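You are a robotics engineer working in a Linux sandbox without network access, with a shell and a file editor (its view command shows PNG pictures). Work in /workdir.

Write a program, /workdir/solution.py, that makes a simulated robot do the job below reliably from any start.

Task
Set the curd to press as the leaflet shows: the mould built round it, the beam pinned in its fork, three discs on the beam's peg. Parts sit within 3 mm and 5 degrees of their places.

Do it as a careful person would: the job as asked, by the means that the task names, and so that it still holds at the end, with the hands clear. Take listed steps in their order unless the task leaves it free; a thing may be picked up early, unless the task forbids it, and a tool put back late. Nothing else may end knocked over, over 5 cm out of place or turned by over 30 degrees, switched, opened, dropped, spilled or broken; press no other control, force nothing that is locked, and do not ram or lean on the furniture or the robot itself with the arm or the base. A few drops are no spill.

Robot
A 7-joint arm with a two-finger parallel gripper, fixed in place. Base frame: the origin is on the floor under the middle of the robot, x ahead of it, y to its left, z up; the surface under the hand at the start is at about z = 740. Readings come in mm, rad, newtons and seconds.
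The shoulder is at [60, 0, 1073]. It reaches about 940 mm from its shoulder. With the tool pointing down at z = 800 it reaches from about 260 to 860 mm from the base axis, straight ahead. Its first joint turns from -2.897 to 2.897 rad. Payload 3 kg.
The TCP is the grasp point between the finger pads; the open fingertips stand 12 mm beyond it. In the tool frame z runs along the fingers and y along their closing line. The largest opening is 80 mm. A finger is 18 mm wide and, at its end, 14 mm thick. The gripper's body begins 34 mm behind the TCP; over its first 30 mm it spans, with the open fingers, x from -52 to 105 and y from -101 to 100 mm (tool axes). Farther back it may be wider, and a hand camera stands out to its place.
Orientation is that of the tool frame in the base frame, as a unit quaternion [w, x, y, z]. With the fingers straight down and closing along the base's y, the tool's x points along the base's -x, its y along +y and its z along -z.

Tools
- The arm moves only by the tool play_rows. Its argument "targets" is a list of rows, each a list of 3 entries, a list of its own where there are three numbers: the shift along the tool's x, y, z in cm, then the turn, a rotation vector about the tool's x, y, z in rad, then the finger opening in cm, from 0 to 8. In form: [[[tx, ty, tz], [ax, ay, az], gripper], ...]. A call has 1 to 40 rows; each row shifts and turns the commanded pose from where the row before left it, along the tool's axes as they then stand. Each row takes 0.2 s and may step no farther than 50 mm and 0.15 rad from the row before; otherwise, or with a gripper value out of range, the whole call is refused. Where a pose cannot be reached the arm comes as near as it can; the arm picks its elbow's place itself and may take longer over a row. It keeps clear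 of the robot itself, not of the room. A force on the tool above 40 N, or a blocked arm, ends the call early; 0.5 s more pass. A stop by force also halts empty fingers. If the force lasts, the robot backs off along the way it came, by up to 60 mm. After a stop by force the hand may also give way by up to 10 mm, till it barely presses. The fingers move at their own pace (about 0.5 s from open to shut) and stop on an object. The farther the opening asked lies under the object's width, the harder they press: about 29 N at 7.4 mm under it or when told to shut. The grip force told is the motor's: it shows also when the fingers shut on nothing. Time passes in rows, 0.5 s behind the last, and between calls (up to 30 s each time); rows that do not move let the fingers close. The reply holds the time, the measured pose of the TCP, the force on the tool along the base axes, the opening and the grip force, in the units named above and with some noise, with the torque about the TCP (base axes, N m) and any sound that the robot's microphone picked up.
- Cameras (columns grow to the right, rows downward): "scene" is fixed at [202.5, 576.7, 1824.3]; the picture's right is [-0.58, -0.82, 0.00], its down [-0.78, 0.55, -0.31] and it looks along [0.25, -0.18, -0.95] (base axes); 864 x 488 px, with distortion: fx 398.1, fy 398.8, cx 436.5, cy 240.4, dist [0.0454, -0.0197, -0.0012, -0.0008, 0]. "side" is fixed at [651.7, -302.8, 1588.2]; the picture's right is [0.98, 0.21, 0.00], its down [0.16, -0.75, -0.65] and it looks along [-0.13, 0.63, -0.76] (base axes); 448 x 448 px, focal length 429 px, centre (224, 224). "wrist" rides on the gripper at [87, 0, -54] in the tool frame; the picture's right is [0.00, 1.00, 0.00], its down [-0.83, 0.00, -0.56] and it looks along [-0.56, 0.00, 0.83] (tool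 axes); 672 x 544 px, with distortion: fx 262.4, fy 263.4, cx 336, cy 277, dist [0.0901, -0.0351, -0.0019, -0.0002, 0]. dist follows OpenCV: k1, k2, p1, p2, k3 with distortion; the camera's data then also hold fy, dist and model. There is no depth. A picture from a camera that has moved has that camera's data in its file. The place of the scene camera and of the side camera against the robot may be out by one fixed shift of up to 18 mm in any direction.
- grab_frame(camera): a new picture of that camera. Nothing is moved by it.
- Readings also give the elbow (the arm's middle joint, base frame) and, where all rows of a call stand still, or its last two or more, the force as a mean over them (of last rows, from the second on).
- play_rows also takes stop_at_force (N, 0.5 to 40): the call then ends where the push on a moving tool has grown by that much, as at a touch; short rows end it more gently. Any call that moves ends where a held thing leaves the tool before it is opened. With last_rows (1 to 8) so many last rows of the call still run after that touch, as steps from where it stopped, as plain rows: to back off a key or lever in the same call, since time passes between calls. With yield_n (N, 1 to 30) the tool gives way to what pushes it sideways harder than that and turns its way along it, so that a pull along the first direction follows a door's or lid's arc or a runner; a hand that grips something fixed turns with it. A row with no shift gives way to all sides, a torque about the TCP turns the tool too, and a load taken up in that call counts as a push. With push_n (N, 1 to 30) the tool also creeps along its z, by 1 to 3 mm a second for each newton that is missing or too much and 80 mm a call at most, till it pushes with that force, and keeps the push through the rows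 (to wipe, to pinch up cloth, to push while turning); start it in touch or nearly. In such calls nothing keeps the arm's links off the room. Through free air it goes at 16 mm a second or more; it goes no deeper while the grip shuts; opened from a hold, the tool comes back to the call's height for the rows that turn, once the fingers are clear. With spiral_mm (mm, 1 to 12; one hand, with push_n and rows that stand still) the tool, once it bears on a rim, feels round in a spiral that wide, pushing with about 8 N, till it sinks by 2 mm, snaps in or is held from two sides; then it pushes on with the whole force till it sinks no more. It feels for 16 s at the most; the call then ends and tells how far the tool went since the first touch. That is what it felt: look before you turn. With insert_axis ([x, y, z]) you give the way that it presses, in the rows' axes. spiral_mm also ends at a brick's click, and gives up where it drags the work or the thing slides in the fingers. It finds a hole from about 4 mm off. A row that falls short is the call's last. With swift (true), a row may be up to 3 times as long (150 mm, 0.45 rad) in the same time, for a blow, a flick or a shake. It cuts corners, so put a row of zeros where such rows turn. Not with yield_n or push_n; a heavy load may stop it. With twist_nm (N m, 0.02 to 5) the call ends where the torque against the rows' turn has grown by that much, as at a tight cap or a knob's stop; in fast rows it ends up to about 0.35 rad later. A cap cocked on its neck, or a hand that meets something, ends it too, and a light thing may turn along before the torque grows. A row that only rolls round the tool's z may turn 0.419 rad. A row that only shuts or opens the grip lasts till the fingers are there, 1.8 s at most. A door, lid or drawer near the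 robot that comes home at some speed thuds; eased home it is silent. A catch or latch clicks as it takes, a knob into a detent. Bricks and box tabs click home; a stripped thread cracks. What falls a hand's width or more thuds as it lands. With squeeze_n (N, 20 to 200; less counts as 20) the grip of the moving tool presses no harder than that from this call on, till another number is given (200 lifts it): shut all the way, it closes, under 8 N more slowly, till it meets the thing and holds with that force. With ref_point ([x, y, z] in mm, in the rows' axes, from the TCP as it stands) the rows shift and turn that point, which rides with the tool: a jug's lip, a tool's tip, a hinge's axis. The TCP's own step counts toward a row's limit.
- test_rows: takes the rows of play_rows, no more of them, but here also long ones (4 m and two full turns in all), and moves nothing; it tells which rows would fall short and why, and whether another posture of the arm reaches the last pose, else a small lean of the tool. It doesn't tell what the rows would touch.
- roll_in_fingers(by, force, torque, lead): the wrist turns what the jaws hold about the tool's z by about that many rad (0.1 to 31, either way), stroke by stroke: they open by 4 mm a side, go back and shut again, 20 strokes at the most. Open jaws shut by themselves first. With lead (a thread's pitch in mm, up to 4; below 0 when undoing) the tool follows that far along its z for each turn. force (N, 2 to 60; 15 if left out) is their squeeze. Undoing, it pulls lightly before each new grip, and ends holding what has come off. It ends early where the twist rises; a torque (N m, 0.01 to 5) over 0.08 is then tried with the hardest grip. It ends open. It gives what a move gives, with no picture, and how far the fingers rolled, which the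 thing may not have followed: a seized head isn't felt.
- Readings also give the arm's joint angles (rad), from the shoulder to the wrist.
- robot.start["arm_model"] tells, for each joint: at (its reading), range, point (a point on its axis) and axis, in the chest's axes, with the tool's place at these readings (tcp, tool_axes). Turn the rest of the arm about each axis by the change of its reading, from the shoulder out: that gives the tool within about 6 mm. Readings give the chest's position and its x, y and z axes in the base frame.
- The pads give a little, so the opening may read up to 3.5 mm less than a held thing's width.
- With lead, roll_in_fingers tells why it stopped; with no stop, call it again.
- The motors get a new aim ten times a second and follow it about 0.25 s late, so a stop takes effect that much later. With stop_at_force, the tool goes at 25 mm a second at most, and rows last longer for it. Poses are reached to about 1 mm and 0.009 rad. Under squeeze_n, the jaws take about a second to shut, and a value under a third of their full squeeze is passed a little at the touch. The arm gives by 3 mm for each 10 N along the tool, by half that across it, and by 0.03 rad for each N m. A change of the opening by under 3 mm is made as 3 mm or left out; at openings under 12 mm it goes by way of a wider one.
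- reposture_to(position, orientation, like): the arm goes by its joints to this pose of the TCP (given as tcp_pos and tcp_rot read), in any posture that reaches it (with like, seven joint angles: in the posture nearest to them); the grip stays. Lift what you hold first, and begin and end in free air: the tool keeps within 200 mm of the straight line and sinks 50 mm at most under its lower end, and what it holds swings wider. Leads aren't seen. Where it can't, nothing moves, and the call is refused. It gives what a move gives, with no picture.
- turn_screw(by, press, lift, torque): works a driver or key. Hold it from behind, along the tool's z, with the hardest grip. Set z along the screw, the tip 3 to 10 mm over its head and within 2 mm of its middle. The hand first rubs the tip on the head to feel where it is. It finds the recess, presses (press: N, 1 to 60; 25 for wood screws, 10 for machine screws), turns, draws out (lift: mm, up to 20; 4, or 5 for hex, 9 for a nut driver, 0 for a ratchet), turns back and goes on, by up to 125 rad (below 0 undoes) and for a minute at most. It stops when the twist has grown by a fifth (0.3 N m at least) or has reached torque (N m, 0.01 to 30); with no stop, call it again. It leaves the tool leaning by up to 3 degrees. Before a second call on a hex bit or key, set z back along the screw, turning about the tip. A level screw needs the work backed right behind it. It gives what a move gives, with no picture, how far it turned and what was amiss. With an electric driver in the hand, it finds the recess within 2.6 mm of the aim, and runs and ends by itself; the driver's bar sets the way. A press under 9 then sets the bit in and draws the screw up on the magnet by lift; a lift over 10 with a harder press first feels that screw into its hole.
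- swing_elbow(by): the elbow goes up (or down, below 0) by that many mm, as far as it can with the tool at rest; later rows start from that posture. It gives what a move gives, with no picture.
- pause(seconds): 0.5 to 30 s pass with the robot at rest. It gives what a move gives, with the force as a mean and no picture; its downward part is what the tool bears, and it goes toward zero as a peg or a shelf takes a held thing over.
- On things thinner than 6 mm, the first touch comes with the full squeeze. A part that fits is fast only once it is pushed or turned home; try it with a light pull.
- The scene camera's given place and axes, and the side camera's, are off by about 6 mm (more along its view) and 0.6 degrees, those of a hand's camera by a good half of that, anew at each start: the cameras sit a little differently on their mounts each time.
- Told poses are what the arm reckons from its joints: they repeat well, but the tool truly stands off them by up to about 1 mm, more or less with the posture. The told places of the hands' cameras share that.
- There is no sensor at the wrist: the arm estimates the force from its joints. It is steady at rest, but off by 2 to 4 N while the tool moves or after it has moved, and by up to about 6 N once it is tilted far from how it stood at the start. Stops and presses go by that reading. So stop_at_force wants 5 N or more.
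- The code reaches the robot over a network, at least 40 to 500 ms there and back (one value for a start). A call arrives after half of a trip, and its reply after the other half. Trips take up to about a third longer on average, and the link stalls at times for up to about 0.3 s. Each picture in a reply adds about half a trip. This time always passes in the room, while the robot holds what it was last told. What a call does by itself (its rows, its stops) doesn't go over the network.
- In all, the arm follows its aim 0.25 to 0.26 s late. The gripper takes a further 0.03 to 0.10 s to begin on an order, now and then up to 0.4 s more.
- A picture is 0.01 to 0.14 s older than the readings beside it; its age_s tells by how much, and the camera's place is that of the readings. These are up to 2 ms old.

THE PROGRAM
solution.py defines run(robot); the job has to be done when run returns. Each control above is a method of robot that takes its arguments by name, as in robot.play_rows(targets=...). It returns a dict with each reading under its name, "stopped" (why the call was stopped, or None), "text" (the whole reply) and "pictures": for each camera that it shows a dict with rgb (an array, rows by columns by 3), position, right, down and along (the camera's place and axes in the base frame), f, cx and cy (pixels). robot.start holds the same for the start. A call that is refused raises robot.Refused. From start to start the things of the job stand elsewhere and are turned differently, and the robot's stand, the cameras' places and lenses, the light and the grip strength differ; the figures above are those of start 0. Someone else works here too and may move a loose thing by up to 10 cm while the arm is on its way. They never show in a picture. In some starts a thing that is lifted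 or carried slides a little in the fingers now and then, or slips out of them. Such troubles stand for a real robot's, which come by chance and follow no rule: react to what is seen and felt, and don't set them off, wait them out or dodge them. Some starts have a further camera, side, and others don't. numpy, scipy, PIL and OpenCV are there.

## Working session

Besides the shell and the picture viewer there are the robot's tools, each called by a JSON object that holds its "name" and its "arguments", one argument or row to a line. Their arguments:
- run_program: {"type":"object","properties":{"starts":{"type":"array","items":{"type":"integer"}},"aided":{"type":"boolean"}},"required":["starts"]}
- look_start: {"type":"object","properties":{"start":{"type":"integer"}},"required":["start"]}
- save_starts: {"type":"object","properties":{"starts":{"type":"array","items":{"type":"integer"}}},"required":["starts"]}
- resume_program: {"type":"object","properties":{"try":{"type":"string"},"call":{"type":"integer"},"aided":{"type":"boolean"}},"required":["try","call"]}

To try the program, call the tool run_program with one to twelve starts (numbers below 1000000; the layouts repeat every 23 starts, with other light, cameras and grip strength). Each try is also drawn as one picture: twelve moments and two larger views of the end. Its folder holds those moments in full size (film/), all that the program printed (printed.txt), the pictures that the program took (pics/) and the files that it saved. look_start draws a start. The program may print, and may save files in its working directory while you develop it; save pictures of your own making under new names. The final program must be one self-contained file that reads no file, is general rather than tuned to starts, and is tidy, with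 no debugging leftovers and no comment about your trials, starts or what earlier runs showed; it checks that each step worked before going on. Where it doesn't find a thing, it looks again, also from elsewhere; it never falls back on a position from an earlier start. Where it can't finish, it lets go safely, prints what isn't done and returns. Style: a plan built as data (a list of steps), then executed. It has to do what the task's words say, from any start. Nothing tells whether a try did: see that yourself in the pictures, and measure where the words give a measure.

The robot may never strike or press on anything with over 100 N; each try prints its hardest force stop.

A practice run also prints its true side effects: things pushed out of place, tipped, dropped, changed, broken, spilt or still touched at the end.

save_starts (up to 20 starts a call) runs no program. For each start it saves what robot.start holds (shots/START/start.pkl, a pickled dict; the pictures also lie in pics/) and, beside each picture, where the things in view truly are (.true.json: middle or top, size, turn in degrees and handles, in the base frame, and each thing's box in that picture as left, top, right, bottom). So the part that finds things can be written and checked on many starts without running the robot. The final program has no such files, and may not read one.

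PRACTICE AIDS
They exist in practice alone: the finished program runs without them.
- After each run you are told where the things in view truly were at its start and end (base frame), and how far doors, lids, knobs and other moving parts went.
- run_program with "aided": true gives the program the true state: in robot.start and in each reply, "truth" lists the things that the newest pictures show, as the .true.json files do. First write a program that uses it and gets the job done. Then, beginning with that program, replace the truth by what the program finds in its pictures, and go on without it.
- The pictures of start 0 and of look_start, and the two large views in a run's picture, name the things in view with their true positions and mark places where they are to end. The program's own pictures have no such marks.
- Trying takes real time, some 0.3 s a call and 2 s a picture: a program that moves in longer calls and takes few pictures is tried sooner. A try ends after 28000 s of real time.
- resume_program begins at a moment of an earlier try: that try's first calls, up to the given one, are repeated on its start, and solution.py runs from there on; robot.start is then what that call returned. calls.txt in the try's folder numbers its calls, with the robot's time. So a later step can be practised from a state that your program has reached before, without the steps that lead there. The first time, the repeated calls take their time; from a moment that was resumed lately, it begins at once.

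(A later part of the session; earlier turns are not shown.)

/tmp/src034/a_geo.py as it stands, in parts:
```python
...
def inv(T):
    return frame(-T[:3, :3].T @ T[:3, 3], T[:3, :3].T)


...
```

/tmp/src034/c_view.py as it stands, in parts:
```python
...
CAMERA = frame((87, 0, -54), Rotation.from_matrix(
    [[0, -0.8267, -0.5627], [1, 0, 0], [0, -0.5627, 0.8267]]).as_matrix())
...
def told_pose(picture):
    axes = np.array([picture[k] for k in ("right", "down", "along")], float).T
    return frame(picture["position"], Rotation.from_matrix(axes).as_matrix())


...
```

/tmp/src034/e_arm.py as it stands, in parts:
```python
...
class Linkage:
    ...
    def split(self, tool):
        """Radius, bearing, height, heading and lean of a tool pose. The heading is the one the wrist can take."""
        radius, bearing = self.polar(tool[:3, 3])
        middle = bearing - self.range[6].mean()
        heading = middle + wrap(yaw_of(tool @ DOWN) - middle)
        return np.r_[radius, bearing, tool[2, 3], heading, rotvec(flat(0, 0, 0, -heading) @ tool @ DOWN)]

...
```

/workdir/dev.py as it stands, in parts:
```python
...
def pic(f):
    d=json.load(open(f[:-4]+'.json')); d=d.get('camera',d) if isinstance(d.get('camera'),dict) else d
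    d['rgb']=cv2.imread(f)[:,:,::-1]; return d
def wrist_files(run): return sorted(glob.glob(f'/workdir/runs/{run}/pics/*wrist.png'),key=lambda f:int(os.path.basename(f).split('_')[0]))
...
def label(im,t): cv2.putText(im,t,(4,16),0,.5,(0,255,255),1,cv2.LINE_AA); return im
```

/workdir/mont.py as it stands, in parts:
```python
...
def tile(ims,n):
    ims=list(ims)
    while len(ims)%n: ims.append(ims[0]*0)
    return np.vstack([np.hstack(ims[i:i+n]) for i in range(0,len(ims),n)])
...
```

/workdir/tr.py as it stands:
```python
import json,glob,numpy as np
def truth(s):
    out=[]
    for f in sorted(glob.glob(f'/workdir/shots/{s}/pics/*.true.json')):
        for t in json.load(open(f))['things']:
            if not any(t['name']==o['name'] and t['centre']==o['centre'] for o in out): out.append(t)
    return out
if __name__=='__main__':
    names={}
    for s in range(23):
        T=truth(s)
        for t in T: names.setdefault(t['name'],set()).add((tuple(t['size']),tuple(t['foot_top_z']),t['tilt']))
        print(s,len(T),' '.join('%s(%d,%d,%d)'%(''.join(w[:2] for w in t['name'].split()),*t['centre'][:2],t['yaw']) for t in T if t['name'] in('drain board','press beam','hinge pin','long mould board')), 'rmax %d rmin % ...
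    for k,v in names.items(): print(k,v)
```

{"name": "run_program", "arguments": {
  "starts": [253,254,255,256,257,258,259,260,261,262],
  "aided": false
}}

```text
start 253: the program ran to its end; ended at 1050 s after 469 calls; force stops 0; side effects: none; picture: runs/036_start253/film.png
truly, at the start (base frame, mm): whey beaker middle [741.0, 32.0, 762.0], turned 118.0 degrees; drain board middle [441.0, 723.0, 752.0], turned -19.0 degrees; short mould board middle [319.0, 559.0, 779.0], turned 43.0 degrees; short mould board middle [293.0, 587.0, 779.0], turned 43.0 degrees; curd bundle middle [640.0, 294.0, 762.0], turned -175.0 degrees; long mould board middle [267.0, 614.0, 776.0], turned 43.0 degrees; long mould board middle [241.0, 642.0, 776.0], turned 43.0 degrees; pressing board middle [832.0, 282.0, 755.0], turned -144.0 degrees; pressing peg middle [634.0, 533.0, 761.0], turned 151.0 degrees; press beam middle [389.0, 357.0, 774.0], turned -52.0 degrees; hinge pin middle [757.0, 185.0, 762.0], turned -28.0 degrees; iron disc middle [731.0, 367.0, 746.0], turned -48.0 degrees; iron disc middle [614.0, 125.0, 746.0], turned -11.0 degrees; iron disc middle [551.0, 204.0, 746.0], turned 179.0 degrees
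truly, at the end (base frame, mm): whey beaker middle [468.0, 362.0, 768.0], turned 163.0 degrees; drain board middle [525.0, 420.0, 808.0], turned -45.0 degrees; short mould board middle [567.0, 393.0, 835.0], turned 45.0 degrees; short mould board middle [498.0, 462.0, 835.0], turned 45.0 degrees; curd bundle middle [533.0, 427.0, 831.0], turned 135.0 degrees; long mould board middle [556.0, 450.0, 839.0], turned -45.0 degrees; long mould board middle [511.0, 405.0, 839.0], turned -45.0 degrees; pressing board middle [533.0, 428.0, 868.0], turned 135.0 degrees; pressing peg middle [533.0, 428.0, 891.0], turned 0.0 degrees; press beam middle [523.0, 439.0, 947.0], turned -45.0 degrees; hinge pin middle [416.0, 536.0, 925.0], turned -45.0 degrees; iron disc middle [622.0, 339.0, 963.0], turned -152.0 degrees; iron disc middle [623.0, 340.0, 951.0], turned 4.0 degrees; iron disc middle [622.0, 340.0, 939.0], turned -76.0 degrees; pin rest middle [729.0, 198.0, 752.0], turned -28.0 degrees; leaflet middle [901.0, 526.0, 873.0], turned -61.0 degrees
The curd is set to press.

start 254: the program ran to its end; ended at 902 s after 450 calls; force stops 0; side effects: none; picture: runs/036_start254/film.png
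truly, at the start (base frame, mm): whey beaker middle [499.0, 403.0, 762.0], turned 168.0 degrees; drain board middle [449.0, 570.0, 752.0], turned -172.0 degrees; short mould board middle [267.0, 323.0, 779.0], turned 45.0 degrees; short mould board middle [240.0, 349.0, 779.0], turned 45.0 degrees; curd bundle middle [802.0, 84.0, 762.0], turned 125.0 degrees; long mould board middle [212.0, 376.0, 776.0], turned 45.0 degrees; long mould board middle [185.0, 403.0, 776.0], turned 45.0 degrees; pressing board middle [754.0, -93.0, 755.0], turned -165.0 degrees; pressing peg middle [596.0, 97.0, 761.0], turned -127.0 degrees; press beam middle [367.0, 123.0, 774.0], turned -43.0 degrees; hinge pin middle [639.0, -60.0, 762.0], turned -68.0 degrees; iron disc middle [544.0, 44.0, 746.0], turned -44.0 degrees; iron disc middle [684.0, 131.0, 746.0], turned 98.0 degrees; iron disc middle [776.0, -227.0, 746.0], turned 105.0 degrees; board rack middle [226.0, 363.0, 750.0], turned 45.0 degrees
truly, at the end (base frame, mm): whey beaker middle [468.0, 150.0, 768.0], turned -164.0 degrees; drain board middle [527.0, 208.0, 808.0], turned -45.0 degrees; short mould board middle [569.0, 181.0, 835.0], turned 45.0 degrees; short mould board middle [500.0, 250.0, 835.0], turned 45.0 degrees; curd bundle middle [535.0, 215.0, 831.0], turned 135.0 degrees; long mould board middle [512.0, 192.0, 839.0], turned -45.0 degrees; long mould board middle [558.0, 238.0, 839.0], turned -45.0 degrees; pressing board middle [535.0, 215.0, 868.0], turned -45.0 degrees; pressing peg middle [536.0, 215.0, 891.0], turned 173.0 degrees; press beam middle [524.0, 226.0, 947.0], turned -45.0 degrees; hinge pin middle [416.0, 324.0, 925.0], turned -45.0 degrees; iron disc middle [623.0, 127.0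, 963.0], turned -119.0 degrees; iron disc middle [623.0, 127.0, 939.0], turned 143.0 degrees; iron disc middle [623.0, 127.0, 951.0], turned 134.0 degrees; pin rest middle [627.0, -32.0, 752.0], turned -68.0 degrees; leaflet middle [747.0, 371.0, 873.0], turned -44.0 degrees
The curd is set to press.

start 255: the program ran to its end; ended at 1133 s after 352 calls; force stops 8, the hardest at 58 N; side effects: none; picture: runs/036_start255/film.png
truly, at the start (base frame, mm): whey beaker middle [580.0, 515.0, 762.0], turned 23.0 degrees; drain board middle [298.0, 766.0, 752.0], turned 29.0 degrees; short mould board middle [105.0, 624.0, 779.0], turned 47.0 degrees; short mould board middle [77.0, 650.0, 779.0], turned 47.0 degrees; curd bundle middle [424.0, 629.0, 762.0], turned 144.0 degrees; long mould board middle [49.0, 676.0, 776.0], turned 47.0 degrees; long mould board middle [21.0, 702.0, 776.0], turned 47.0 degrees; pressing board middle [514.0, 414.0, 755.0], turned -133.0 degrees; pressing peg middle [636.0, 140.0, 761.0], turned -115.0 degrees; press beam middle [221.0, 464.0, 774.0], turned -44.0 degrees; hinge pin middle [602.0, 218.0, 762.0], turned -55.0 degrees; iron disc middle [664.0, 351.0, 746.0], turned 151.0 degrees; iron disc middle [526.0, 170.0, 746.0], turned -27.0 degrees; iron disc middle [444.0, 306.0, 746.0], turned 163.0 degrees; pin rest middle [583.0, 241.0, 752.0], turned -55.0 degrees
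truly, at the end (base frame, mm): whey beaker middle [327.0, 433.0, 768.0], turned 38.0 degrees; drain board middle [342.0, 690.0, 763.0], turned -2.0 degrees; short mould board middle [105.0, 624.0, 779.0], turned 47.0 degrees; short mould board middle [77.0, 650.0, 779.0], turned 47.0 degrees; curd bundle middle [648.0, 43.0, 762.0], turned -180.0 degrees; long mould board middle [49.0, 676.0, 776.0], turned 47.0 degrees; long mould board middle [21.0, 702.0, 776.0], turned 47.0 degrees; pressing board middle [514.0, 414.0, 755.0], turned -133.0 degrees; pressing peg middle [636.0, 140.0, 761.0], turned -115.0 degrees; press beam middle [221.0, 464.0, 774.0], turned -44.0 degrees; hinge pin middle [602.0, 218.0, 762.0], turned -55.0 degrees; iron disc middle [664.0, 351.0, 746.0], turned 151.0 degrees; iron disc middle [526.0, 170.0, 746.0], turned -27.0 degrees; iron disc middle [444.0, 306.0, 746.0], turned 163.0 degrees; board rack middle [63.0, 663.0, 750.0], turned 47.0 degrees; leaflet middle [710.0, 613.0, 873.0], turned -48.0 degrees
Stopped: the arm stopped on its way (stopped in row 27: the force on the tool passed its limit at 58 N (the readings are from after the stop); the commanded pose is now the measured one). Not done: drain board onto the plinth; short board into the inner groove; short board into the outer groove; curd between the boards; long board onto the far slots; long board onto the near slots; pressing board onto the curd; pressing peg into its socket; beam into the fork; hinge pin through fork and beam; disc 1 onto the beam's peg; disc 2 onto the beam's peg; disc 3 onto the beam's peg.

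start 256: the program ran to its end; ended at 1105 s after 526 calls; force stops 0; side effects: none; picture: runs/036_start256/film.png
truly, at the start (base frame, mm): whey beaker middle [740.0, 54.0, 762.0], turned -60.0 degrees; drain board middle [615.0, 476.0, 752.0], turned -9.0 degrees; short mould board middle [427.0, 485.0, 779.0], turned 5.0 degrees; short mould board middle [424.0, 523.0, 779.0], turned 5.0 degrees; curd bundle middle [658.0, 175.0, 762.0], turned 99.0 degrees; long mould board middle [421.0, 561.0, 776.0], turned 5.0 degrees; long mould board middle [417.0, 598.0, 776.0], turned 5.0 degrees; pressing board middle [630.0, -96.0, 755.0], turned 40.0 degrees; pressing peg middle [356.0, -268.0, 761.0], turned -125.0 degrees; press beam middle [342.0, 283.0, 774.0], turned -90.0 degrees; hinge pin middle [427.0, -163.0, 762.0], turned -71.0 degrees; iron disc middle [376.0, -20.0, 746.0], turned 54.0 degrees; iron disc middle [507.0, 0.0, 746.0], turned -33.0 degrees; iron disc middle [478.0, -253.0, 746.0], turned -53.0 degrees; pin rest middle [416.0, -135.0, 752.0], turned -71.0 degrees
truly, at the end (base frame, mm): whey beaker middle [437.0, 175.0, 768.0], turned -45.0 degrees; drain board middle [519.0, 175.0, 808.0], turned -90.0 degrees; short mould board middle [531.0, 224.0, 835.0], turned 0.0 degrees; short mould board middle [531.0, 126.0, 835.0], turned 0.0 degrees; curd bundle middle [531.0, 175.0, 831.0], turned 90.0 degrees; long mould board middle [563.0, 175.0, 839.0], turned 90.0 degrees; long mould board middle [499.0, 175.0, 839.0], turned 90.0 degrees; pressing board middle [531.0, 175.0, 868.0], turned 90.0 degrees; pressing peg middle [531.0, 175.0, 891.0], turned -64.0 degrees; press beam middle [530.0, 190.0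, 947.0], turned -90.0 degrees; hinge pin middle [522.0, 335.0, 925.0], turned -90.0 degrees; iron disc middle [532.0, 50.0, 951.0], turned 70.0 degrees; iron disc middle [532.0, 50.0, 963.0], turned 157.0 degrees; iron disc middle [532.0, 50.0, 939.0], turned 7.0 degrees; pin rest middle [416.0, -135.0, 752.0], turned -71.0 degrees
The curd is set to press.

start 257: the program ran to its end; ended at 1114 s after 500 calls; force stops 0; side effects: none; picture: runs/036_start257/film.png
truly, at the start (base frame, mm): whey beaker middle [493.0, 314.0, 762.0], turned 50.0 degrees; drain board middle [247.0, 779.0, 752.0], turned 56.0 degrees; short mould board middle [150.0, 609.0, 779.0], turned 49.0 degrees; short mould board middle [121.0, 634.0, 779.0], turned 49.0 degrees; curd bundle middle [674.0, 418.0, 762.0], turned -105.0 degrees; long mould board middle [92.0, 659.0, 776.0], turned 49.0 degrees; long mould board middle [63.0, 684.0, 776.0], turned 49.0 degrees; pressing board middle [524.0, 138.0, 755.0], turned -153.0 degrees; pressing peg middle [606.0, 111.0, 761.0], turned -30.0 degrees; press beam middle [246.0, 370.0, 774.0], turned -45.0 degrees; hinge pin middle [593.0, 231.0, 762.0], turned -61.0 degrees; iron disc middle [706.0, 294.0, 746.0], turned 147.0 degrees; iron disc middle [577.0, 499.0, 746.0], turned -35.0 degrees; iron disc middle [550.0, 391.0, 746.0], turned -38.0 degrees; board rack middle [106.0, 646.0, 750.0], turned 49.0 degrees
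truly, at the end (base frame, mm): whey beaker middle [326.0, 433.0, 768.0], turned 80.0 degrees; drain board middle [384.0, 490.0, 808.0], turned -45.0 degrees; short mould board middle [427.0, 462.0, 835.0], turned 45.0 degrees; short mould board middle [358.0, 532.0, 835.0], turned 45.0 degrees; curd bundle middle [392.0, 498.0, 831.0], turned -45.0 degrees; long mould board middle [415.0, 520.0, 839.0], turned 135.0 degrees; long mould board middle [369.0, 475.0, 839.0], turned 135.0 degrees; pressing board middle [392.0, 498.0, 868.0], turned -45.0 degrees; pressing peg middle [393.0, 498.0, 891.0], turned 14.0 degrees; press beam middle [381.0, 509.0, 947.0], turned -45.0 degrees; hinge pin middle [274.0, 606.0, 925.0], turned -45.0 degrees; iron disc middle [480.0, 409.0, 939.0], turned -142.0 degrees; iron disc middle [480.0, 410.0, 951.0], turned -4.0 degrees; iron disc middle [480.0, 410.0, 963.0], turned -53.0 degrees; pin rest middle [578.0, 256.0, 752.0], turned -60.0 degrees
The curd is set to press.

start 258: the program ran to its end; ended at 1428 s after 668 calls; force stops 0; side effects: none; picture: runs/036_start258/film.png
truly, at the start (base frame, mm): whey beaker middle [703.0, 408.0, 762.0], turned -59.0 degrees; drain board middle [384.0, 748.0, 752.0], turned -15.0 degrees; short mould board middle [267.0, 587.0, 779.0], turned 44.0 degrees; short mould board middle [241.0, 615.0, 779.0], turned 44.0 degrees; curd bundle middle [805.0, 314.0, 762.0], turned -78.0 degrees; long mould board middle [214.0, 642.0, 776.0], turned 44.0 degrees; long mould board middle [188.0, 669.0, 776.0], turned 44.0 degrees; pressing board middle [741.0, 527.0, 755.0], turned 163.0 degrees; pressing peg middle [795.0, 167.0, 761.0], turned -77.0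 degrees; press beam middle [417.0, 380.0, 774.0], turned -38.0 degrees; hinge pin middle [731.0, 247.0, 762.0], turned -45.0 degrees; iron disc middle [562.0, 610.0, 746.0], turned 112.0 degrees; iron disc middle [609.0, 321.0, 746.0], turned 102.0 degrees; iron disc middle [650.0, 139.0, 746.0], turned 107.0 degrees; board rack middle [228.0, 628.0, 750.0], turned 44.0 degrees
truly, at the end (base frame, mm): whey beaker middle [468.0, 433.0, 768.0], turned -29.0 degrees; drain board middle [526.0, 491.0, 808.0], turned -45.0 degrees; short mould board middle [569.0, 465.0, 835.0], turned 45.0 degrees; short mould board middle [499.0, 534.0, 835.0], turned 45.0 degrees; curd bundle middle [533.0, 501.0, 831.0], turned -45.0 degrees; long mould board middle [557.0, 522.0, 839.0], turned 135.0 degrees; long mould board middle [512.0, 477.0, 839.0], turned 135.0 degrees; pressing board middle [535.0, 499.0, 868.0], turned 135.0 degrees; pressing peg middle [535.0, 499.0, 891.0], turned -45.0 degrees; press beam middle [524.0, 510.0, 947.0], turned -44.0 degrees; hinge pin middle [416.0, 607.0, 925.0], turned -45.0 degrees; iron disc middle [624.0, 411.0, 963.0], turned 97.0 degrees; iron disc middle [624.0, 412.0, 951.0], turned 73.0 degrees; iron disc middle [624.0, 411.0, 939.0], turned 47.0 degrees; pin rest middle [708.0, 267.0, 752.0], turned -45.0 degrees; leaflet middle [889.0, 634.0, 873.0], turned -49.0 degrees
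The curd is set to press.

start 259: the program ran to its end; ended at 1047 s after 453 calls; force stops 0; side effects: none; picture: runs/036_start259/film.png
truly, at the start (base frame, mm): whey beaker middle [473.0, 628.0, 762.0], turned -26.0 degrees; drain board middle [348.0, 818.0, 752.0], turned -64.0 degrees; short mould board middle [172.0, 654.0, 779.0], turned 20.0 degrees; short mould board middle [159.0, 690.0, 779.0], turned 20.0 degrees; curd bundle middle [642.0, 463.0, 762.0], turned 158.0 degrees; long mould board middle [146.0, 726.0, 776.0], turned 20.0 degrees; long mould board middle [133.0, 761.0, 776.0], turned 20.0 degrees; pressing board middle [823.0, 359.0, 755.0], turned -33.0 degrees; pressing peg middle [592.0, 583.0, 761.0], turned -89.0 degrees; press beam middle [376.0, 353.0, 774.0], turned -43.0 degrees; hinge pin middle [715.0, 265.0, 762.0], turned -47.0 degrees; iron disc middle [740.0, 118.0, 746.0], turned 169.0 degrees; iron disc middle [547.0, 203.0, 746.0], turned 5.0 degrees; iron disc middle [525.0, 339.0, 746.0], turned -163.0 degrees
truly, at the end (base frame, mm): whey beaker middle [397.0, 432.0, 768.0], turned 94.0 degrees; drain board middle [456.0, 491.0, 808.0], turned -45.0 degrees; short mould board middle [499.0, 464.0, 835.0], turned 45.0 degrees; short mould board middle [429.0, 533.0, 835.0], turned 45.0 degrees; curd bundle middle [464.0, 499.0, 831.0], turned 135.0 degrees; long mould board middle [486.0, 521.0, 839.0], turned 135.0 degrees; long mould board middle [441.0, 476.0, 839.0], turned 135.0 degrees; pressing board middle [463.0, 499.0, 868.0], turned 135.0 degrees; pressing peg middle [464.0, 499.0, 891.0], turned 90.0 degrees; press beam middle [453.0, 510.0, 947.0], turned -45.0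 degrees; hinge pin middle [345.0, 607.0, 925.0], turned -45.0 degrees; iron disc middle [551.0, 411.0, 951.0], turned -160.0 degrees; iron disc middle [551.0, 411.0, 939.0], turned -26.0 degrees; iron disc middle [551.0, 411.0, 963.0], turned -179.0 degrees; pin rest middle [694.0, 286.0, 752.0], turned -47.0 degrees; leaflet middle [811.0, 637.0, 873.0], turned -39.0 degrees
The curd is set to press.

start 260: the program ran to its end; ended at 1356 s after 602 calls; force stops 0; side effects: none; picture: runs/036_start260/film.png
truly, at the start (base frame, mm): whey beaker middle [495.0, 243.0, 762.0], turned 44.0 degrees; drain board middle [380.0, 775.0, 752.0], turned 63.0 degrees; short mould board middle [223.0, 646.0, 779.0], turned 58.0 degrees; short mould board middle [191.0, 666.0, 779.0], turned 58.0 degrees; curd bundle middle [570.0, 371.0, 762.0], turned -119.0 degrees; long mould board middle [158.0, 686.0, 776.0], turned 58.0 degrees; long mould board middle [126.0, 706.0, 776.0], turned 58.0 degrees; pressing board middle [663.0, 469.0, 755.0], turned 146.0 degrees; pressing peg middle [559.0, 205.0, 761.0], turned 126.0 degrees; press beam middle [346.0, 396.0, 774.0], turned -53.0 degrees; hinge pin middle [654.0, 211.0, 762.0], turned -54.0 degrees; iron disc middle [550.0, 553.0, 746.0], turned -132.0 degrees; iron disc middle [776.0, 259.0, 746.0], turned 3.0 degrees; iron disc middle [624.0, 103.0, 746.0], turned -24.0 degrees
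truly, at the end (base frame, mm): whey beaker middle [398.0, 433.0, 768.0], turned 59.0 degrees; drain board middle [455.0, 489.0, 808.0], turned -45.0 degrees; short mould board middle [498.0, 463.0, 835.0], turned 45.0 degrees; short mould board middle [429.0, 532.0, 835.0], turned 45.0 degrees; curd bundle middle [463.0, 497.0, 831.0], turned -45.0 degrees; long mould board middle [486.0, 520.0, 839.0], turned 135.0 degrees; long mould board middle [441.0, 475.0, 839.0], turned 135.0 degrees; pressing board middle [464.0, 498.0, 868.0], turned 135.0 degrees; pressing peg middle [464.0, 497.0, 891.0], turned 156.0 degrees; press beam middle [452.0, 509.0, 947.0], turned -45.0 degrees; hinge pin middle [345.0, 607.0, 925.0], turned -45.0 degrees; iron disc middle [551.0, 410.0, 963.0], turned -149.0 degrees; iron disc middle [552.0, 410.0, 951.0], turned 32.0 degrees; iron disc middle [552.0, 410.0, 939.0], turned 50.0 degrees; pin rest middle [635.0, 235.0, 752.0], turned -54.0 degrees
The curd is set to press.

start 261: the program ran to its end; ended at 1641 s after 579 calls; force stops 0; side effects: none; picture: runs/036_start261/film.png
truly, at the start (base frame, mm): whey beaker middle [667.0, 493.0, 762.0], turned -85.0 degrees; drain board middle [379.0, 726.0, 752.0], turned 125.0 degrees; short mould board middle [178.0, 615.0, 779.0], turned 34.0 degrees; short mould board middle [156.0, 646.0, 779.0], turned 34.0 degrees; curd bundle middle [526.0, 365.0, 762.0], turned 53.0 degrees; long mould board middle [135.0, 678.0, 776.0], turned 34.0 degrees; long mould board middle [113.0, 709.0, 776.0], turned 34.0 degrees; pressing board middle [823.0, 398.0, 755.0], turned 19.0 degrees; pressing peg middle [482.0, 210.0, 761.0], turned 174.0 degrees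; press beam middle [312.0, 316.0, 774.0], turned -44.0 degrees; hinge pin middle [604.0, 139.0, 762.0], turned -54.0 degrees; iron disc middle [639.0, 326.0, 746.0], turned -78.0 degrees; iron disc middle [759.0, 124.0, 746.0], turned -176.0 degrees; iron disc middle [658.0, 66.0, 746.0], turned 157.0 degrees
truly, at the end (base frame, mm): whey beaker middle [362.0, 397.0, 768.0], turned -82.0 degrees; drain board middle [420.0, 456.0, 808.0], turned -45.0 degrees; short mould board middle [463.0, 430.0, 835.0], turned 45.0 degrees; short mould board middle [394.0, 498.0, 835.0], turned 45.0 degrees; curd bundle middle [428.0, 465.0, 831.0], turned 135.0 degrees; long mould board middle [336.0, 530.0, 758.0], turned 45.0 degrees; long mould board middle [451.0, 487.0, 839.0], turned 135.0 degrees; pressing board middle [823.0, 398.0, 755.0], turned 19.0 degrees; pressing peg middle [482.0, 210.0, 761.0], turned 174.0 degrees; press beam middle [312.0, 316.0, 774.0], turned -44.0 degrees; hinge pin middle [604.0, 139.0, 762.0], turned -54.0 degrees; iron disc middle [639.0, 326.0, 746.0], turned -78.0 degrees; iron disc middle [759.0, 124.0, 746.0], turned -176.0 degrees; iron disc middle [658.0, 66.0, 746.0], turned 157.0 degrees; board rack middle [146.0, 662.0, 750.0], turned 34.0 degrees
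Stopped: there is no way to grip the long board. Not done: long board onto the near slots; pressing board onto the curd; pressing peg into its socket; beam into the fork; hinge pin through fork and beam; disc 1 onto the beam's peg; disc 2 onto the beam's peg; disc 3 onto the beam's peg.

start 262: the program ran to its end; ended at 1025 s after 449 calls; force stops 0; side effects: none; picture: runs/036_start262/film.png
truly, at the start (base frame, mm): whey beaker middle [656.0, 344.0, 762.0], turned 115.0 degrees; drain board middle [481.0, 630.0, 752.0], turned 59.0 degrees; short mould board middle [280.0, 381.0, 779.0], turned 54.0 degrees; short mould board middle [250.0, 404.0, 779.0], turned 54.0 degrees; curd bundle middle [840.0, 165.0, 762.0], turned -21.0 degrees; long mould board middle [219.0, 426.0, 776.0], turned 54.0 degrees; long mould board middle [188.0, 449.0, 776.0], turned 54.0 degrees; pressing board middle [783.0, 64.0, 755.0], turned -55.0 degrees; pressing peg middle [739.0, 264.0, 761.0], turned -39.0 degrees; press beam middle [386.0, 185.0, 774.0], turned -44.0 degrees; hinge pin middle [738.0, -22.0, 762.0], turned -45.0 degrees; iron disc middle [725.0, 144.0, 746.0], turned 135.0 degrees; iron disc middle [597.0, 72.0, 746.0], turned -135.0 degrees; iron disc middle [658.0, -93.0, 746.0], turned -97.0 degrees; board rack middle [234.0, 415.0, 750.0], turned 54.0 degrees
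truly, at the end (base frame, mm): whey beaker middle [468.0, 221.0, 768.0], turned 115.0 degrees; drain board middle [526.0, 279.0, 808.0], turned -45.0 degrees; short mould board middle [569.0, 253.0, 835.0], turned 45.0 degrees; short mould board middle [500.0, 322.0, 835.0], turned 45.0 degrees; curd bundle middle [534.0, 287.0, 831.0], turned 135.0 degrees; long mould board middle [557.0, 310.0, 839.0], turned -45.0 degrees; long mould board middle [512.0, 265.0, 839.0], turned -45.0 degrees; pressing board middle [535.0, 287.0, 868.0], turned -45.0 degrees; pressing peg middle [535.0, 287.0, 891.0], turned -24.0 degrees; press beam middle [524.0, 297.0, 947.0], turned -45.0 degrees; hinge pin middle [416.0, 395.0, 925.0], turned -44.0 degrees; iron disc middle [624.0, 198.0, 963.0], turned -180.0 degrees; iron disc middle [624.0, 198.0, 951.0], turned -150.0 degrees; iron disc middle [623.0, 199.0, 939.0], turned -97.0 degrees; pin rest middle [716.0, -2.0, 752.0], turned -45.0 degrees; leaflet middle [814.0, 417.0, 873.0], turned -43.0 degrees
The curd is set to press.
```

```bash
cd /workdir; ls runs/036_start255 runs/036_start255/pics | head -30; cut -c1-230 runs/036_start255/calls.txt | head -5; grep -n -i "stop" runs/036_start255/calls.txt | grep -v "stop_at" | cut -c1-300 | head -30
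```

```text
runs/036_start255:
calls.txt
film
film.png
pics
printed.txt
solution.py

runs/036_start255/pics:
000_scene.json
000_scene.png
000_side.json
000_side.png
000_wrist.json
000_wrist.png
003_wrist.json
003_wrist.png
006_wrist.json
006_wrist.png
008_wrist.json
008_wrist.png
011_wrist.json
011_wrist.png
014_wrist.json
014_wrist.png
018_wrist.json
018_wrist.png
020_wrist.json
020_wrist.png
023_wrist.json
1 1.2 s play_rows
2 4.4 s play_rows
3 4.6 s grab_frame
4 7.6 s play_rows
5 7.8 s grab_frame
```

View /workdir/runs/036_start255/film.png

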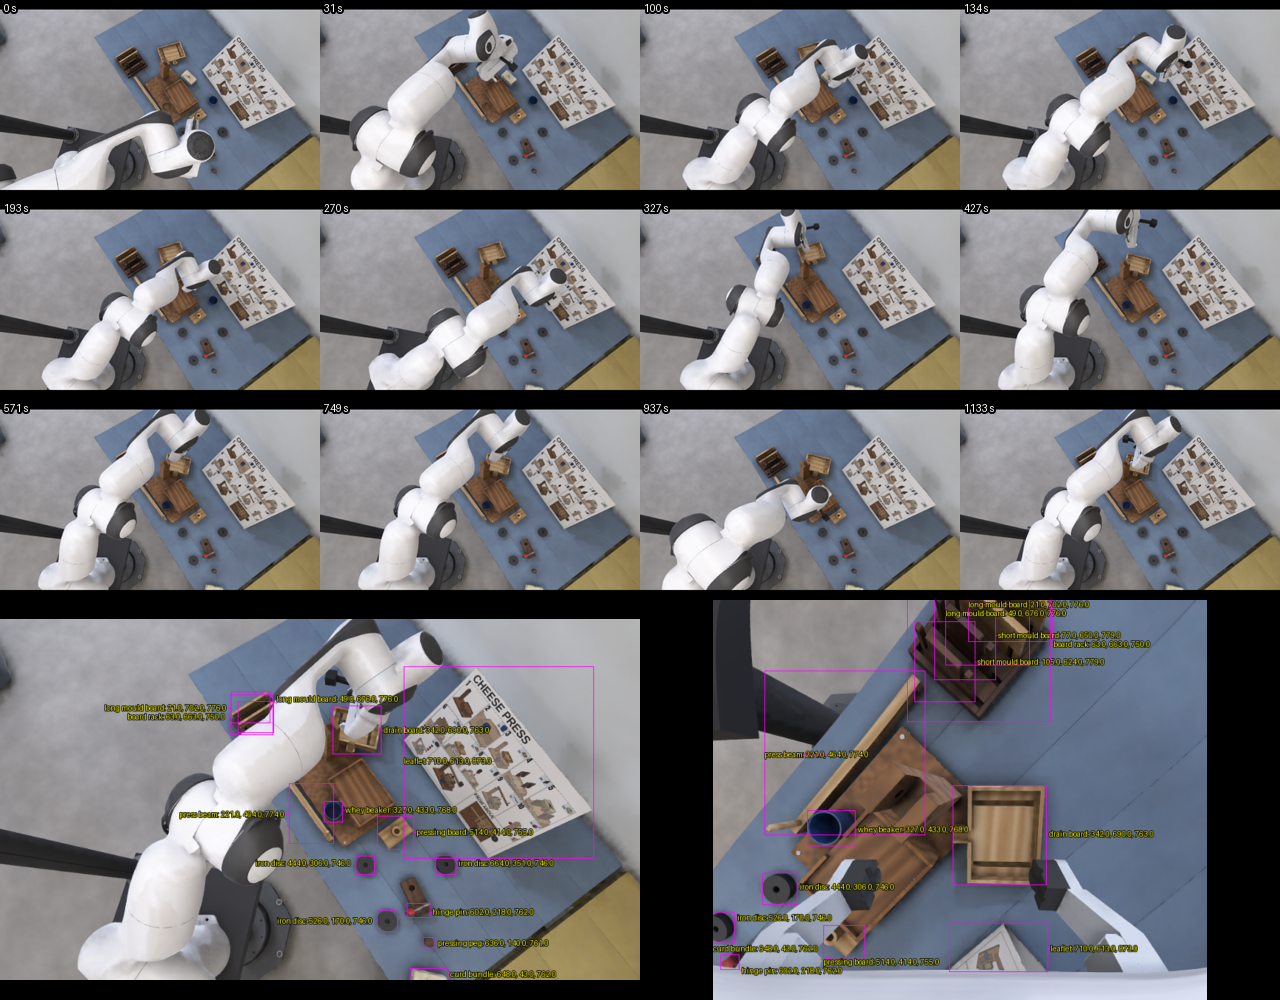

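View /workdir/runs/036_start261/film.png

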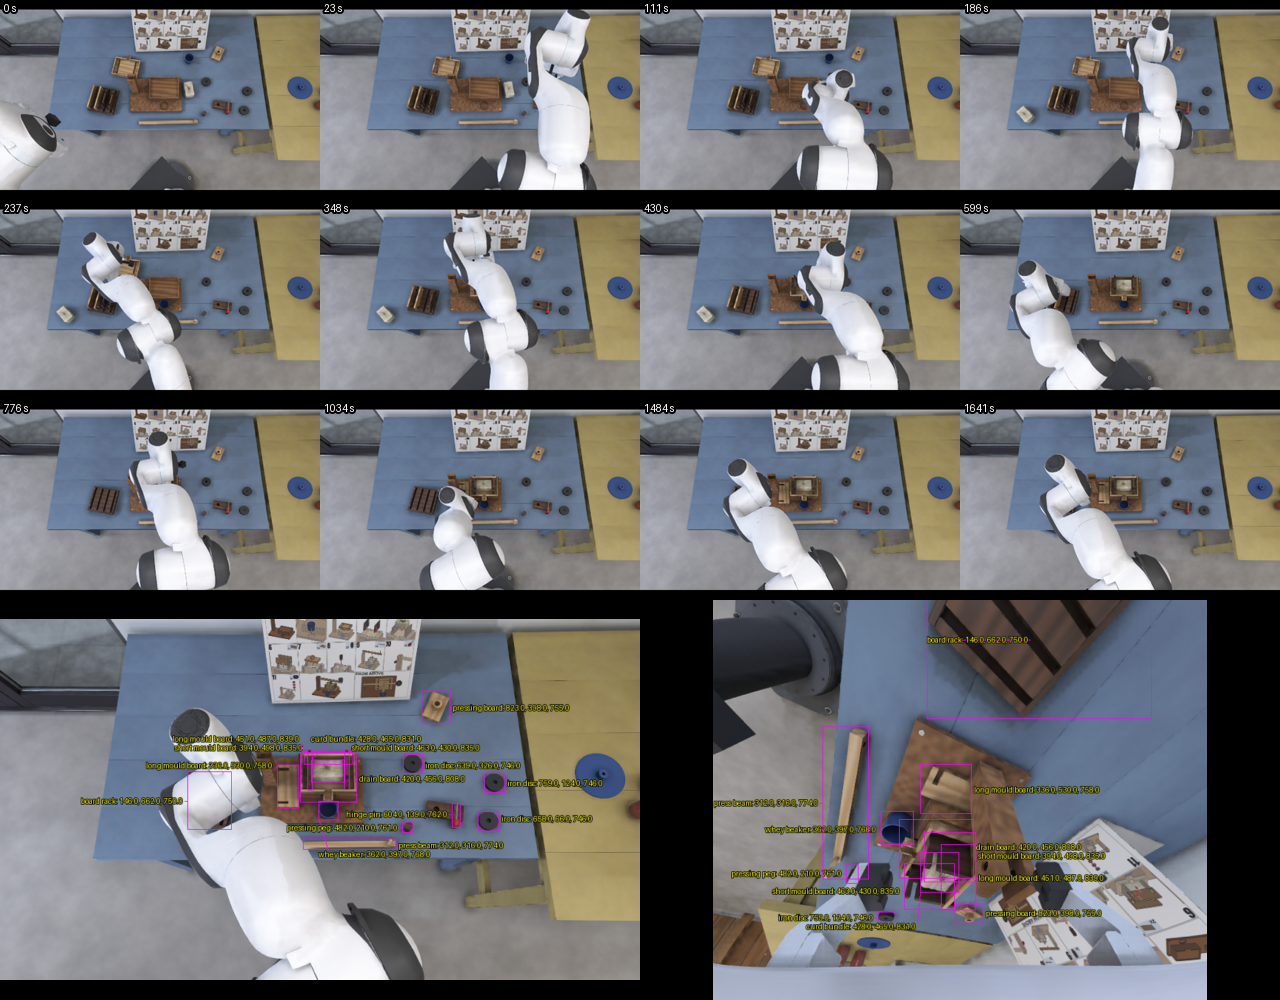

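```bash
cd /workdir && cat dev.py t_plan.py mont.py | head -150; cat runs/036_start255/pics/020_wrist.json; echo; awk '{printf "%s:%s:%s ", $1,$2,substr($4,1,4)}' runs/036_start255/calls.txt | fold -w 220 | sed -n 7,30p
```

```text
import sys,pickle,glob,json,time,os
for f in sorted(glob.glob('/workdir/src/[a-h]_*.py')): exec(compile(open(f).read(),f,'exec'))
from mont import tile
from tr import truth
rad,deg=np.radians,np.degrees
np.set_printoptions(suppress=True,linewidth=170)
def survey_views(s): return [View(pickle.load(open(f,'rb'))['pictures']['wrist'],80) for f in sorted(glob.glob(f'/workdir/runs/011_start{s}/snap*.pkl'))]
KN={'whey beaker':(BEAKER,0,0),'drain board':(DRAIN,0,11.4),'short mould board':(SHORT,0,0),'long mould board':(LONG,0,0),'curd bundle':(CURD,0,0),'pressing board':(LID,0,0),'pressing peg':(PEG,0,0),'press beam':(BEAM,0,0),'hinge pin':(PIN,0,-14),'iron disc':(DISC,0,0)}
def true_bodies(T):
    B=[]
    for t in T:
        if t['name'] in KN:
            k,dx,dy=KN[t['name']]; B.append(Body(k,flat(*t['centre'][:2],762 if k is PIN else t['foot_top_z'][0],rad(t['yaw']))@flat(dx,dy,0)))
    bs=[b for b in B if b.kind in(SHORT,LONG)]; B.append(Body(RACK,flat(*np.mean([b.pose[:2,3] for b in bs],0),740,yaw_of(bs[0].pose))))
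    B.append(Body(REST,[b for b in B if b.kind is PIN][0].pose@inv(CRADLE)))
    return B
def draw(v,bodies,k=2,only=None,gamma=.75):
    im=cv2.resize((255*(v.rgb[:,:,::-1]/255)**gamma).astype(np.uint8),None,fx=k,fy=k,interpolation=cv2.INTER_CUBIC)
    for sh,T in (bodies if only is None else only):
        P,t,l=sh.edges(apply(inv(T),v.eye))[:3]; P=apply(T,P); ok=v.sees(P,bodies)
        for u in v.project(P[ok]): cv2.circle(im,tuple(np.round(((u+.5)*k-.5)*16).astype(int)),12,(0,255,0),-1,cv2.LINE_AA,4)
    return im
KINDS={k.name:k for k in (PRESS,BEAKER,DRAIN,SHORT,LONG,CURD,LID,PEG,BEAM,PIN,DISC,RACK,REST,LEAFLET)}
def world(s):
    W,M=pickle.load(open(f'/workdir/v/world{s}.pkl','rb')); return [Body(KINDS[n],T) for n,T in W],M
def pic(f):
    d=json.load(open(f[:-4]+'.json')); d=d.get('camera',d) if isinstance(d.get('camera'),dict) else d
    d['rgb']=cv2.imread(f)[:,:,::-1]; return d
def wrist_files(run): return sorted(glob.glob(f'/workdir/runs/{run}/pics/*wrist.png'),key=lambda f:int(os.path.basename(f).split('_')[0]))
def run_views(run,M=None,width=80):
    V=[View(pic(f),width,M) for f in wrist_files(run)[1:]]
    tab=table_colour(V[:10])
    for v in V: v.table=tab
    return V
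def state(run,i):
    d=pickle.load(open(f'/workdir/runs/{run}/state{i}.pkl','rb')); B=[]
    for n,v in d['bodies']:
        b=Body(KINDS[n],v['pose']); vars(b).update(v); B.append(b)
    return B,d['mount'],d['table']
def rview(run,n,M,tab,width=80):
    return View(pic(wrist_files(run)[n]),width,M,tab,bias_of(run) if run>='023' else (0,0,0))
import functools,re
@functools.cache
def bias_of(run):
    F=wrist_files(run); W=[]; last=None
    for l in open(f'/workdir/runs/{run}/log.txt'):
        m=re.search(r'-> \[([^\]]*)\] F',l)
        if m: last=np.array(m.group(1).split(),float)
        m=re.search(r'picture (\d+)',l)
        if m and last is not None and len(W)<60: W.append((told_pose(json.load(open(F[int(m.group(1))][:-4]+'.json')))@inv(CAMERA))[:3,3]-last)
    return np.median(W,0)
def anchored(v,B,without=()):
    press=B[0].pose; parts=[b for b in B if b.built and b not in without]
    seen=refine(Group(parts,press),press,[v],[b for b in B if b not in parts],ANCHOR,(4,3,2,2)); v.correct(press@inv(seen)); return v
def crop(im,v,P,half,k):
    c=((v.project(np.asarray(P,float))+.5)*k).astype(int); im=cv2.copyMakeBorder(im,half,half,half,half,cv2.BORDER_CONSTANT); return im[c[1]:c[1]+2*half,c[0]:c[0]+2*half]
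def data(run): return pickle.load(open(f'/workdir/runs/{run}/data.pkl','rb'))
def scene_of(run,d):
    B=[Body(KINDS[n],T,built) for n,T,built in d['bodies']]; v=rview(run,d['pic'],d['mount'],d['table'],d['width'])
    if 'skew' in d: v.correct(d['skew'])
    return B,B[d['body']],v
def label(im,t): cv2.putText(im,t,(4,16),0,.5,(0,255,255),1,cv2.LINE_AA); return im
from dev import *
class FakeRobot:
    def __init__(s,i): s.start=pickle.load(open(f'/workdir/shots/{i}/start.pkl','rb'))
def job_for(s):
    J=Job(FakeRobot(s)); R=J.room; R.bodies,M=world(s); R.bodies[0].built=True
    for b in R.bodies:
        if b.kind is not LEAFLET: b.pose=flat(*b.pose[:2,3],{SHORT:746,LONG:746,PIN:762}.get(b.kind,740),yaw_of(b.pose))
        if b.kind in(SHORT,LONG,PIN): b.holder=[h for h in R.bodies if h.kind is (REST if b.kind is PIN else RACK)][0]
        if b.kind is PEG and s==16: b.pose=flat(574,333,740,rad(-138))@shifted(LIES[PEG][1],(-21,0,0))
    V=run_views(('011' if s<12 else '013')+f'_start{s}',M); R.rim=R.search(V).table_rim()
    return J
def desc(m): return 'inf' if m.grip is None else '%.1f(l%d r%d %s)'%(m.cost,round(deg(np.arcsin(m.pick[2,0]))),round(deg(np.linalg.norm(offset(m.pick,m.source@m.grip.pose)[3:]))),m.grip.pose[:3,3].round().astype(int))
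if __name__=='__main__':
  for s in map(int,sys.argv[1:]):
    J=job_for(s); R=J.room; out=[]; t0=time.time()
    for b,c in J.in_the_way():
        m=J.detour(b); out.append('%s %.1f -> %s to %s'%(b.kind.name,c,desc(m),m.grip and apply(inv(R.bodies[0].pose),m.goal[:3,3])[:2].round()))
    print(s,'%.0fs'%(time.time()-t0),cv2.minAreaRect(R.rim)[1],' | '.join(out),flush=True)
import pickle,cv2,numpy as np,glob,sys
def snap(run,i): return pickle.load(open(glob.glob(f'/workdir/runs/{run}*/snap{i:03d}*.pkl')[0],'rb'))['pictures']['wrist']
def tile(ims,n):
    ims=list(ims)
    while len(ims)%n: ims.append(ims[0]*0)
    return np.vstack([np.hstack(ims[i:i+n]) for i in range(0,len(ims),n)])
if __name__=='__main__':
    ims=[]
    for i in map(int,sys.argv[2:]):
        im=(255*(snap(sys.argv[1],i)['rgb'][:440,36:636,::-1]/255.)**.8).astype(np.uint8).copy(); cv2.putText(im,str(i),(5,25),0,.8,(0,0,255),2); ims.append(im)
    cv2.imwrite('v/a.png',tile(ims,3))
{"position": [208.2, 601.9, 1139.1], "right": [-0.2329, -0.9725, -0.0011], "down": [-0.9725, 0.2329, 0.0056], "along": [-0.0051, 0.0024, -1.0], "f": 262.4, "cx": 336.0, "cy": 277.0, "fy": 263.4, "dist": [0.0901, -0.0351, -0.0019, -0.0002, 0], "model": "radial", "age_s": 0.043}
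5:play 99:276.7:grab 100:277.8:play 101:278.9:play 102:282.9:play 103:284.4:play 104:287.1:play 105:288.6:play 106:288.7:grab 107:293.4:play 108:293.6:grab 109:298.1:play 110:298.2:grab 111:309.4:play 112:313.4:play 113:
314.5:play 114:314.8:grab 115:316.6:play 116:316.8:grab 117:318.0:play 118:319.7:play 119:321.2:play 120:322.9:play 121:324.1:play 122:326.8:play 123:328.5:play 124:332.1:play 125:333.2:swin 126:333.4:grab 127:336.8:play
 128:337.0:grab 129:341.0:play 130:341.2:grab 131:344.8:play 132:344.9:grab 133:348.1:play 134:348.3:grab 135:351.5:play 136:351.7:grab 137:381.9:grab 138:389.8:play 139:390.0:grab 140:394.4:play 141:394.6:grab 142:405.1
:play 143:406.7:play 144:407.8:play 145:408.0:grab 146:409.6:play 147:409.8:grab 148:411.0:play 149:412.7:play 150:414.2:play 151:416.1:play 152:418.5:play 153:418.7:grab 154:421.7:play 155:423.0:play 156:424.9:play 157:
426.6:play 158:430.6:play 159:430.7:grab 160:434.1:play 161:434.3:grab 162:437.9:play 163:438.1:grab 164:442.3:play 165:442.5:grab 166:445.7:play 167:447.0:swin 168:447.2:grab 169:451.2:play 170:452.2:swin 171:452.4:grab
 172:482.6:grab 173:490.3:play 174:490.5:grab 175:494.9:play 176:495.1:grab 177:502.6:play 178:503.9:play 179:505.8:play 180:507.1:play 181:516.4:play 182:519.9:play 183:520.0:grab 184:523.4:play 185:523.6:grab 186:527.2
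:play 187:528.4:swin 188:528.5:grab 189:532.6:play 190:532.7:grab 191:535.9:play 192:536.1:grab 193:539.3:play 194:540.5:swin 195:540.6:grab 196:570.9:grab 197:578.9:play 198:579.1:grab 199:583.5:play 200:583.7:grab 201:
591.3:play 202:592.6:play 203:594.5:play 204:595.8:play 205:605.2:play 206:608.7:play 207:608.9:grab 208:612.3:play 209:613.6:swin 210:613.8:grab 211:617.4:play 212:617.6:grab 213:621.6:play 214:621.8:grab 215:624.9:play
 216:625.0:grab 217:628.2:play 218:629.4:swin 219:629.6:grab 220:659.8:grab 221:667.9:play 222:668.1:grab 223:672.5:play 224:672.7:grab 225:680.3:play 226:681.6:play 227:683.5:play 228:684.8:play 229:694.2:play 230:697.7
:play 231:697.9:grab 232:701.3:play 233:701.5:grab 234:705.2:play 235:706.4:swin 236:706.5:grab 237:710.6:play 238:710.8:grab 239:714.0:play 240:714.2:grab 241:717.4:play 242:718.6:swin 243:718.8:grab 244:749.1:grab 245:
757.1:play 246:757.3:grab 247:761.9:play 248:762.1:grab 249:769.8:play 250:771.1:play 251:773.0:play 252:774.3:play 253:783.7:play 254:787.2:play 255:787.4:grab 256:790.8:play 257:792.1:swin 258:792.2:grab 259:795.8:play
 260:796.8:swin 261:797.0:grab 262:800.9:play 263:801.1:grab 264:804.3:play 265:804.5:grab 266:807.7:play 267:808.9:swin 268:809.1:grab 269:839.4:grab 270:847.4:play 271:847.6:grab 272:852.0:play 273:852.2:grab 274:859.6
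:play 275:860.9:play 276:862.8:play 277:864.0:play 278:873.5:play 279:876.9:play 280:877.1:grab 281:880.5:play 282:881.7:swin 283:881.9:grab 284:885.5:play 285:886.5:swin 286:886.7:grab 287:890.7:play 288:890.9:grab 289:
894.0:play 290:894.2:grab 291:897.2:play 292:898.4:swin 293:898.6:grab 294:928.9:grab 295:936.9:play 296:937.1:grab 297:941.5:play 298:941.7:grab 299:949.1:play 300:950.4:play 301:952.2:play 302:953.6:play 303:962.8:play
 304:966.3:play 305:966.5:grab 306:969.8:play 307:971.1:swin 308:971.2:grab 309:974.8:play 310:975.8:swin 311:976.0:grab 312:980.0:play 313:980.3:grab 314:983.5:play 315:983.6:grab 316:986.8:play 317:988.0:swin 318:988.4
:grab 319:1018.6:grab 320:1026.7:play 321:1026.9:grab 322:1031.3:play 323:1031.5:grab 324:1038.9:play 325:1040.2:play 326:1042.0:play 327:1043.3:play 328:1052.6:play 329:1056.1:play 330:1056.3:grab 331:1059.7:play 332:10
60.9:swin 333:1061.1:grab 334:1064.7:play 335:1065.6:swin 336:1065.8:grab 337:1070.0:play 338:1070.1:grab 339:1073.3:play 340:1073.5:grab 341:1076.7:play 342:1077.8:swin 343:1078.0:grab 344:1108.3:grab 345:1116.3:play 34
6:1116.5:grab 347:1120.9:play 348:1121.1:grab 349:1128.8:play 350:1130.1:play 351:1132.0:play 352:1133.3:play 
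```

{"name": "save_starts", "arguments": {
  "starts": [255,261]
}}

```text
shots/255: start.pkl, pics/000_scene.true.json, pics/000_wrist.true.json, pics/000_side.true.json
shots/261: start.pkl, pics/000_scene.true.json, pics/000_wrist.true.json, pics/000_side.true.json
```

```bash
cd /workdir && rm -f v/a.png; cat > /tmp/m.py <<'E'
from dev import *
ims=[]
for n in (114,116,126,130,145,147,153,159,163,172,183,185):
    f=[f for f in wrist_files('036_start255') if int(os.path.basename(f).split('_')[0]) in (n,n+1)]
    if not f: print('no',n); continue
    im=cv2.imread(f[0])[:480,16:656]; im=(255*(im/255.)**.8).astype(np.uint8); label(im,os.path.basename(f[0])); ims.append(cv2.resize(im,(480,360)))
cv2.imwrite('v/a.png',tile(ims,4))
E
./py /tmp/m.py; ls runs/036_start255/pics | grep wrist.png | tr '\n' ' ' | cut -c1-900; ls runs/036_start255/film
```

```text
no 145
no 147
no 183
000_wrist.png 003_wrist.png 006_wrist.png 008_wrist.png 011_wrist.png 014_wrist.png 018_wrist.png 020_wrist.png 023_wrist.png 025_wrist.png 028_wrist.png 031_wrist.png 033_wrist.png 036_wrist.png 038_wrist.png 043_wrist.png 045_wrist.png 060_wrist.png 062_wrist.png 065_wrist.png 069_wrist.png 071_wrist.png 074_wrist.png 079_wrist.png 081_wrist.png 088_wrist.png 092_wrist.png 094_wrist.png 106_wrist.png 108_wrist.png 115_wrist.png 117_wrist.png 119_wrist.png 127_wrist.png 129_wrist.png 131_wrist.png 136_wrist.png 138_wrist.png 149_wrist.png 151_wrist.png 153_wrist.png 156_wrist.png 158_wrist.png 160_wrist.png 161_wrist.png 164_wrist.png 166_wrist.png 171_wrist.png 173_wrist.png 179_wrist.png 186_wrist.png 188_wrist.png 190_wrist.png 192_wrist.png 195_wrist.png 199_wrist.png 200_wrist.png 203_wrist.png 205_wrist.png 213_wrist.png 215_wrist.png 218_wrist.png 220_wrist.png 222_wrist.png 225_
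00_0s.png
01_31s.png
02_100s.png
03_134s.png
04_193s.png
05_270s.png
06_327s.png
07_427s.png
08_571s.png
09_749s.png
10_937s.png
11_1133s.png
```

```bash
cd /workdir && rm -f v/a.png; cat >> dev.py <<'E'
def grabs(run):
    N=[int(l.split()[0]) for l in open(f'/workdir/runs/{run}/calls.txt') if 'grab_frame' in l]
    return dict(zip(N,wrist_files(run)[1:]))
E
cat > /tmp/m.py <<'E'
from dev import *
G=grabs('036_start255'); ims=[]
for n in (114,116,126,130,145,147,153,159,163,172,183,185):
    im=cv2.imread(G[n])[:480,16:656]; im=(255*(im/255.)**.8).astype(np.uint8); label(im,str(n)); ims.append(cv2.resize(im,(480,360)))
    print(n,(told_pose(pic(G[n]))@inv(CAMERA))[:3].round(2).tolist())
cv2.imwrite('v/a.png',tile(ims,4))
E
./py /tmp/m.py
```

```text
114 [[0.84, 0.49, 0.24, 235.36], [0.47, -0.87, 0.14, 804.29], [0.27, -0.0, -0.96, 848.82]]
116 [[0.84, 0.49, 0.24, 236.07], [0.47, -0.87, 0.14, 803.07], [0.27, -0.0, -0.96, 788.13]]
126 [[0.49, 0.86, 0.15, 309.56], [0.82, -0.52, 0.25, 783.19], [0.29, -0.0, -0.96, 969.55]]
130 [[0.64, -0.77, 0.07, 338.42], [-0.76, -0.64, -0.07, 717.49], [0.1, -0.0, -1.0, 961.0]]
145 [[0.84, 0.49, 0.24, 235.48], [0.47, -0.87, 0.13, 804.14], [0.28, 0.0, -0.96, 848.88]]
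147 [[0.84, 0.49, 0.24, 234.77], [0.46, -0.87, 0.14, 803.83], [0.28, -0.01, -0.96, 789.22]]
153 [[0.84, 0.49, 0.24, 234.51], [0.47, -0.87, 0.14, 803.81], [0.28, -0.0, -0.96, 863.59]]
159 [[0.6, 0.79, 0.06, 387.78], [0.79, -0.61, 0.08, 713.22], [0.1, -0.0, -0.99, 960.69]]
163 [[0.55, -0.83, 0.06, 384.81], [-0.83, -0.55, -0.08, 611.98], [0.1, -0.0, -1.0, 961.43]]
172 [[-0.97, 0.24, 0.1, 251.99], [0.24, 0.97, -0.02, 687.77], [-0.1, 0.0, -0.99, 944.73]]
183 [[0.59, 0.81, 0.06, 378.64], [0.8, -0.59, 0.08, 740.64], [0.1, -0.0, -0.99, 961.2]]
185 [[0.99, 0.05, 0.1, 403.99], [0.05, -1.0, 0.01, 693.06], [0.1, -0.01, -0.99, 961.3]]
```

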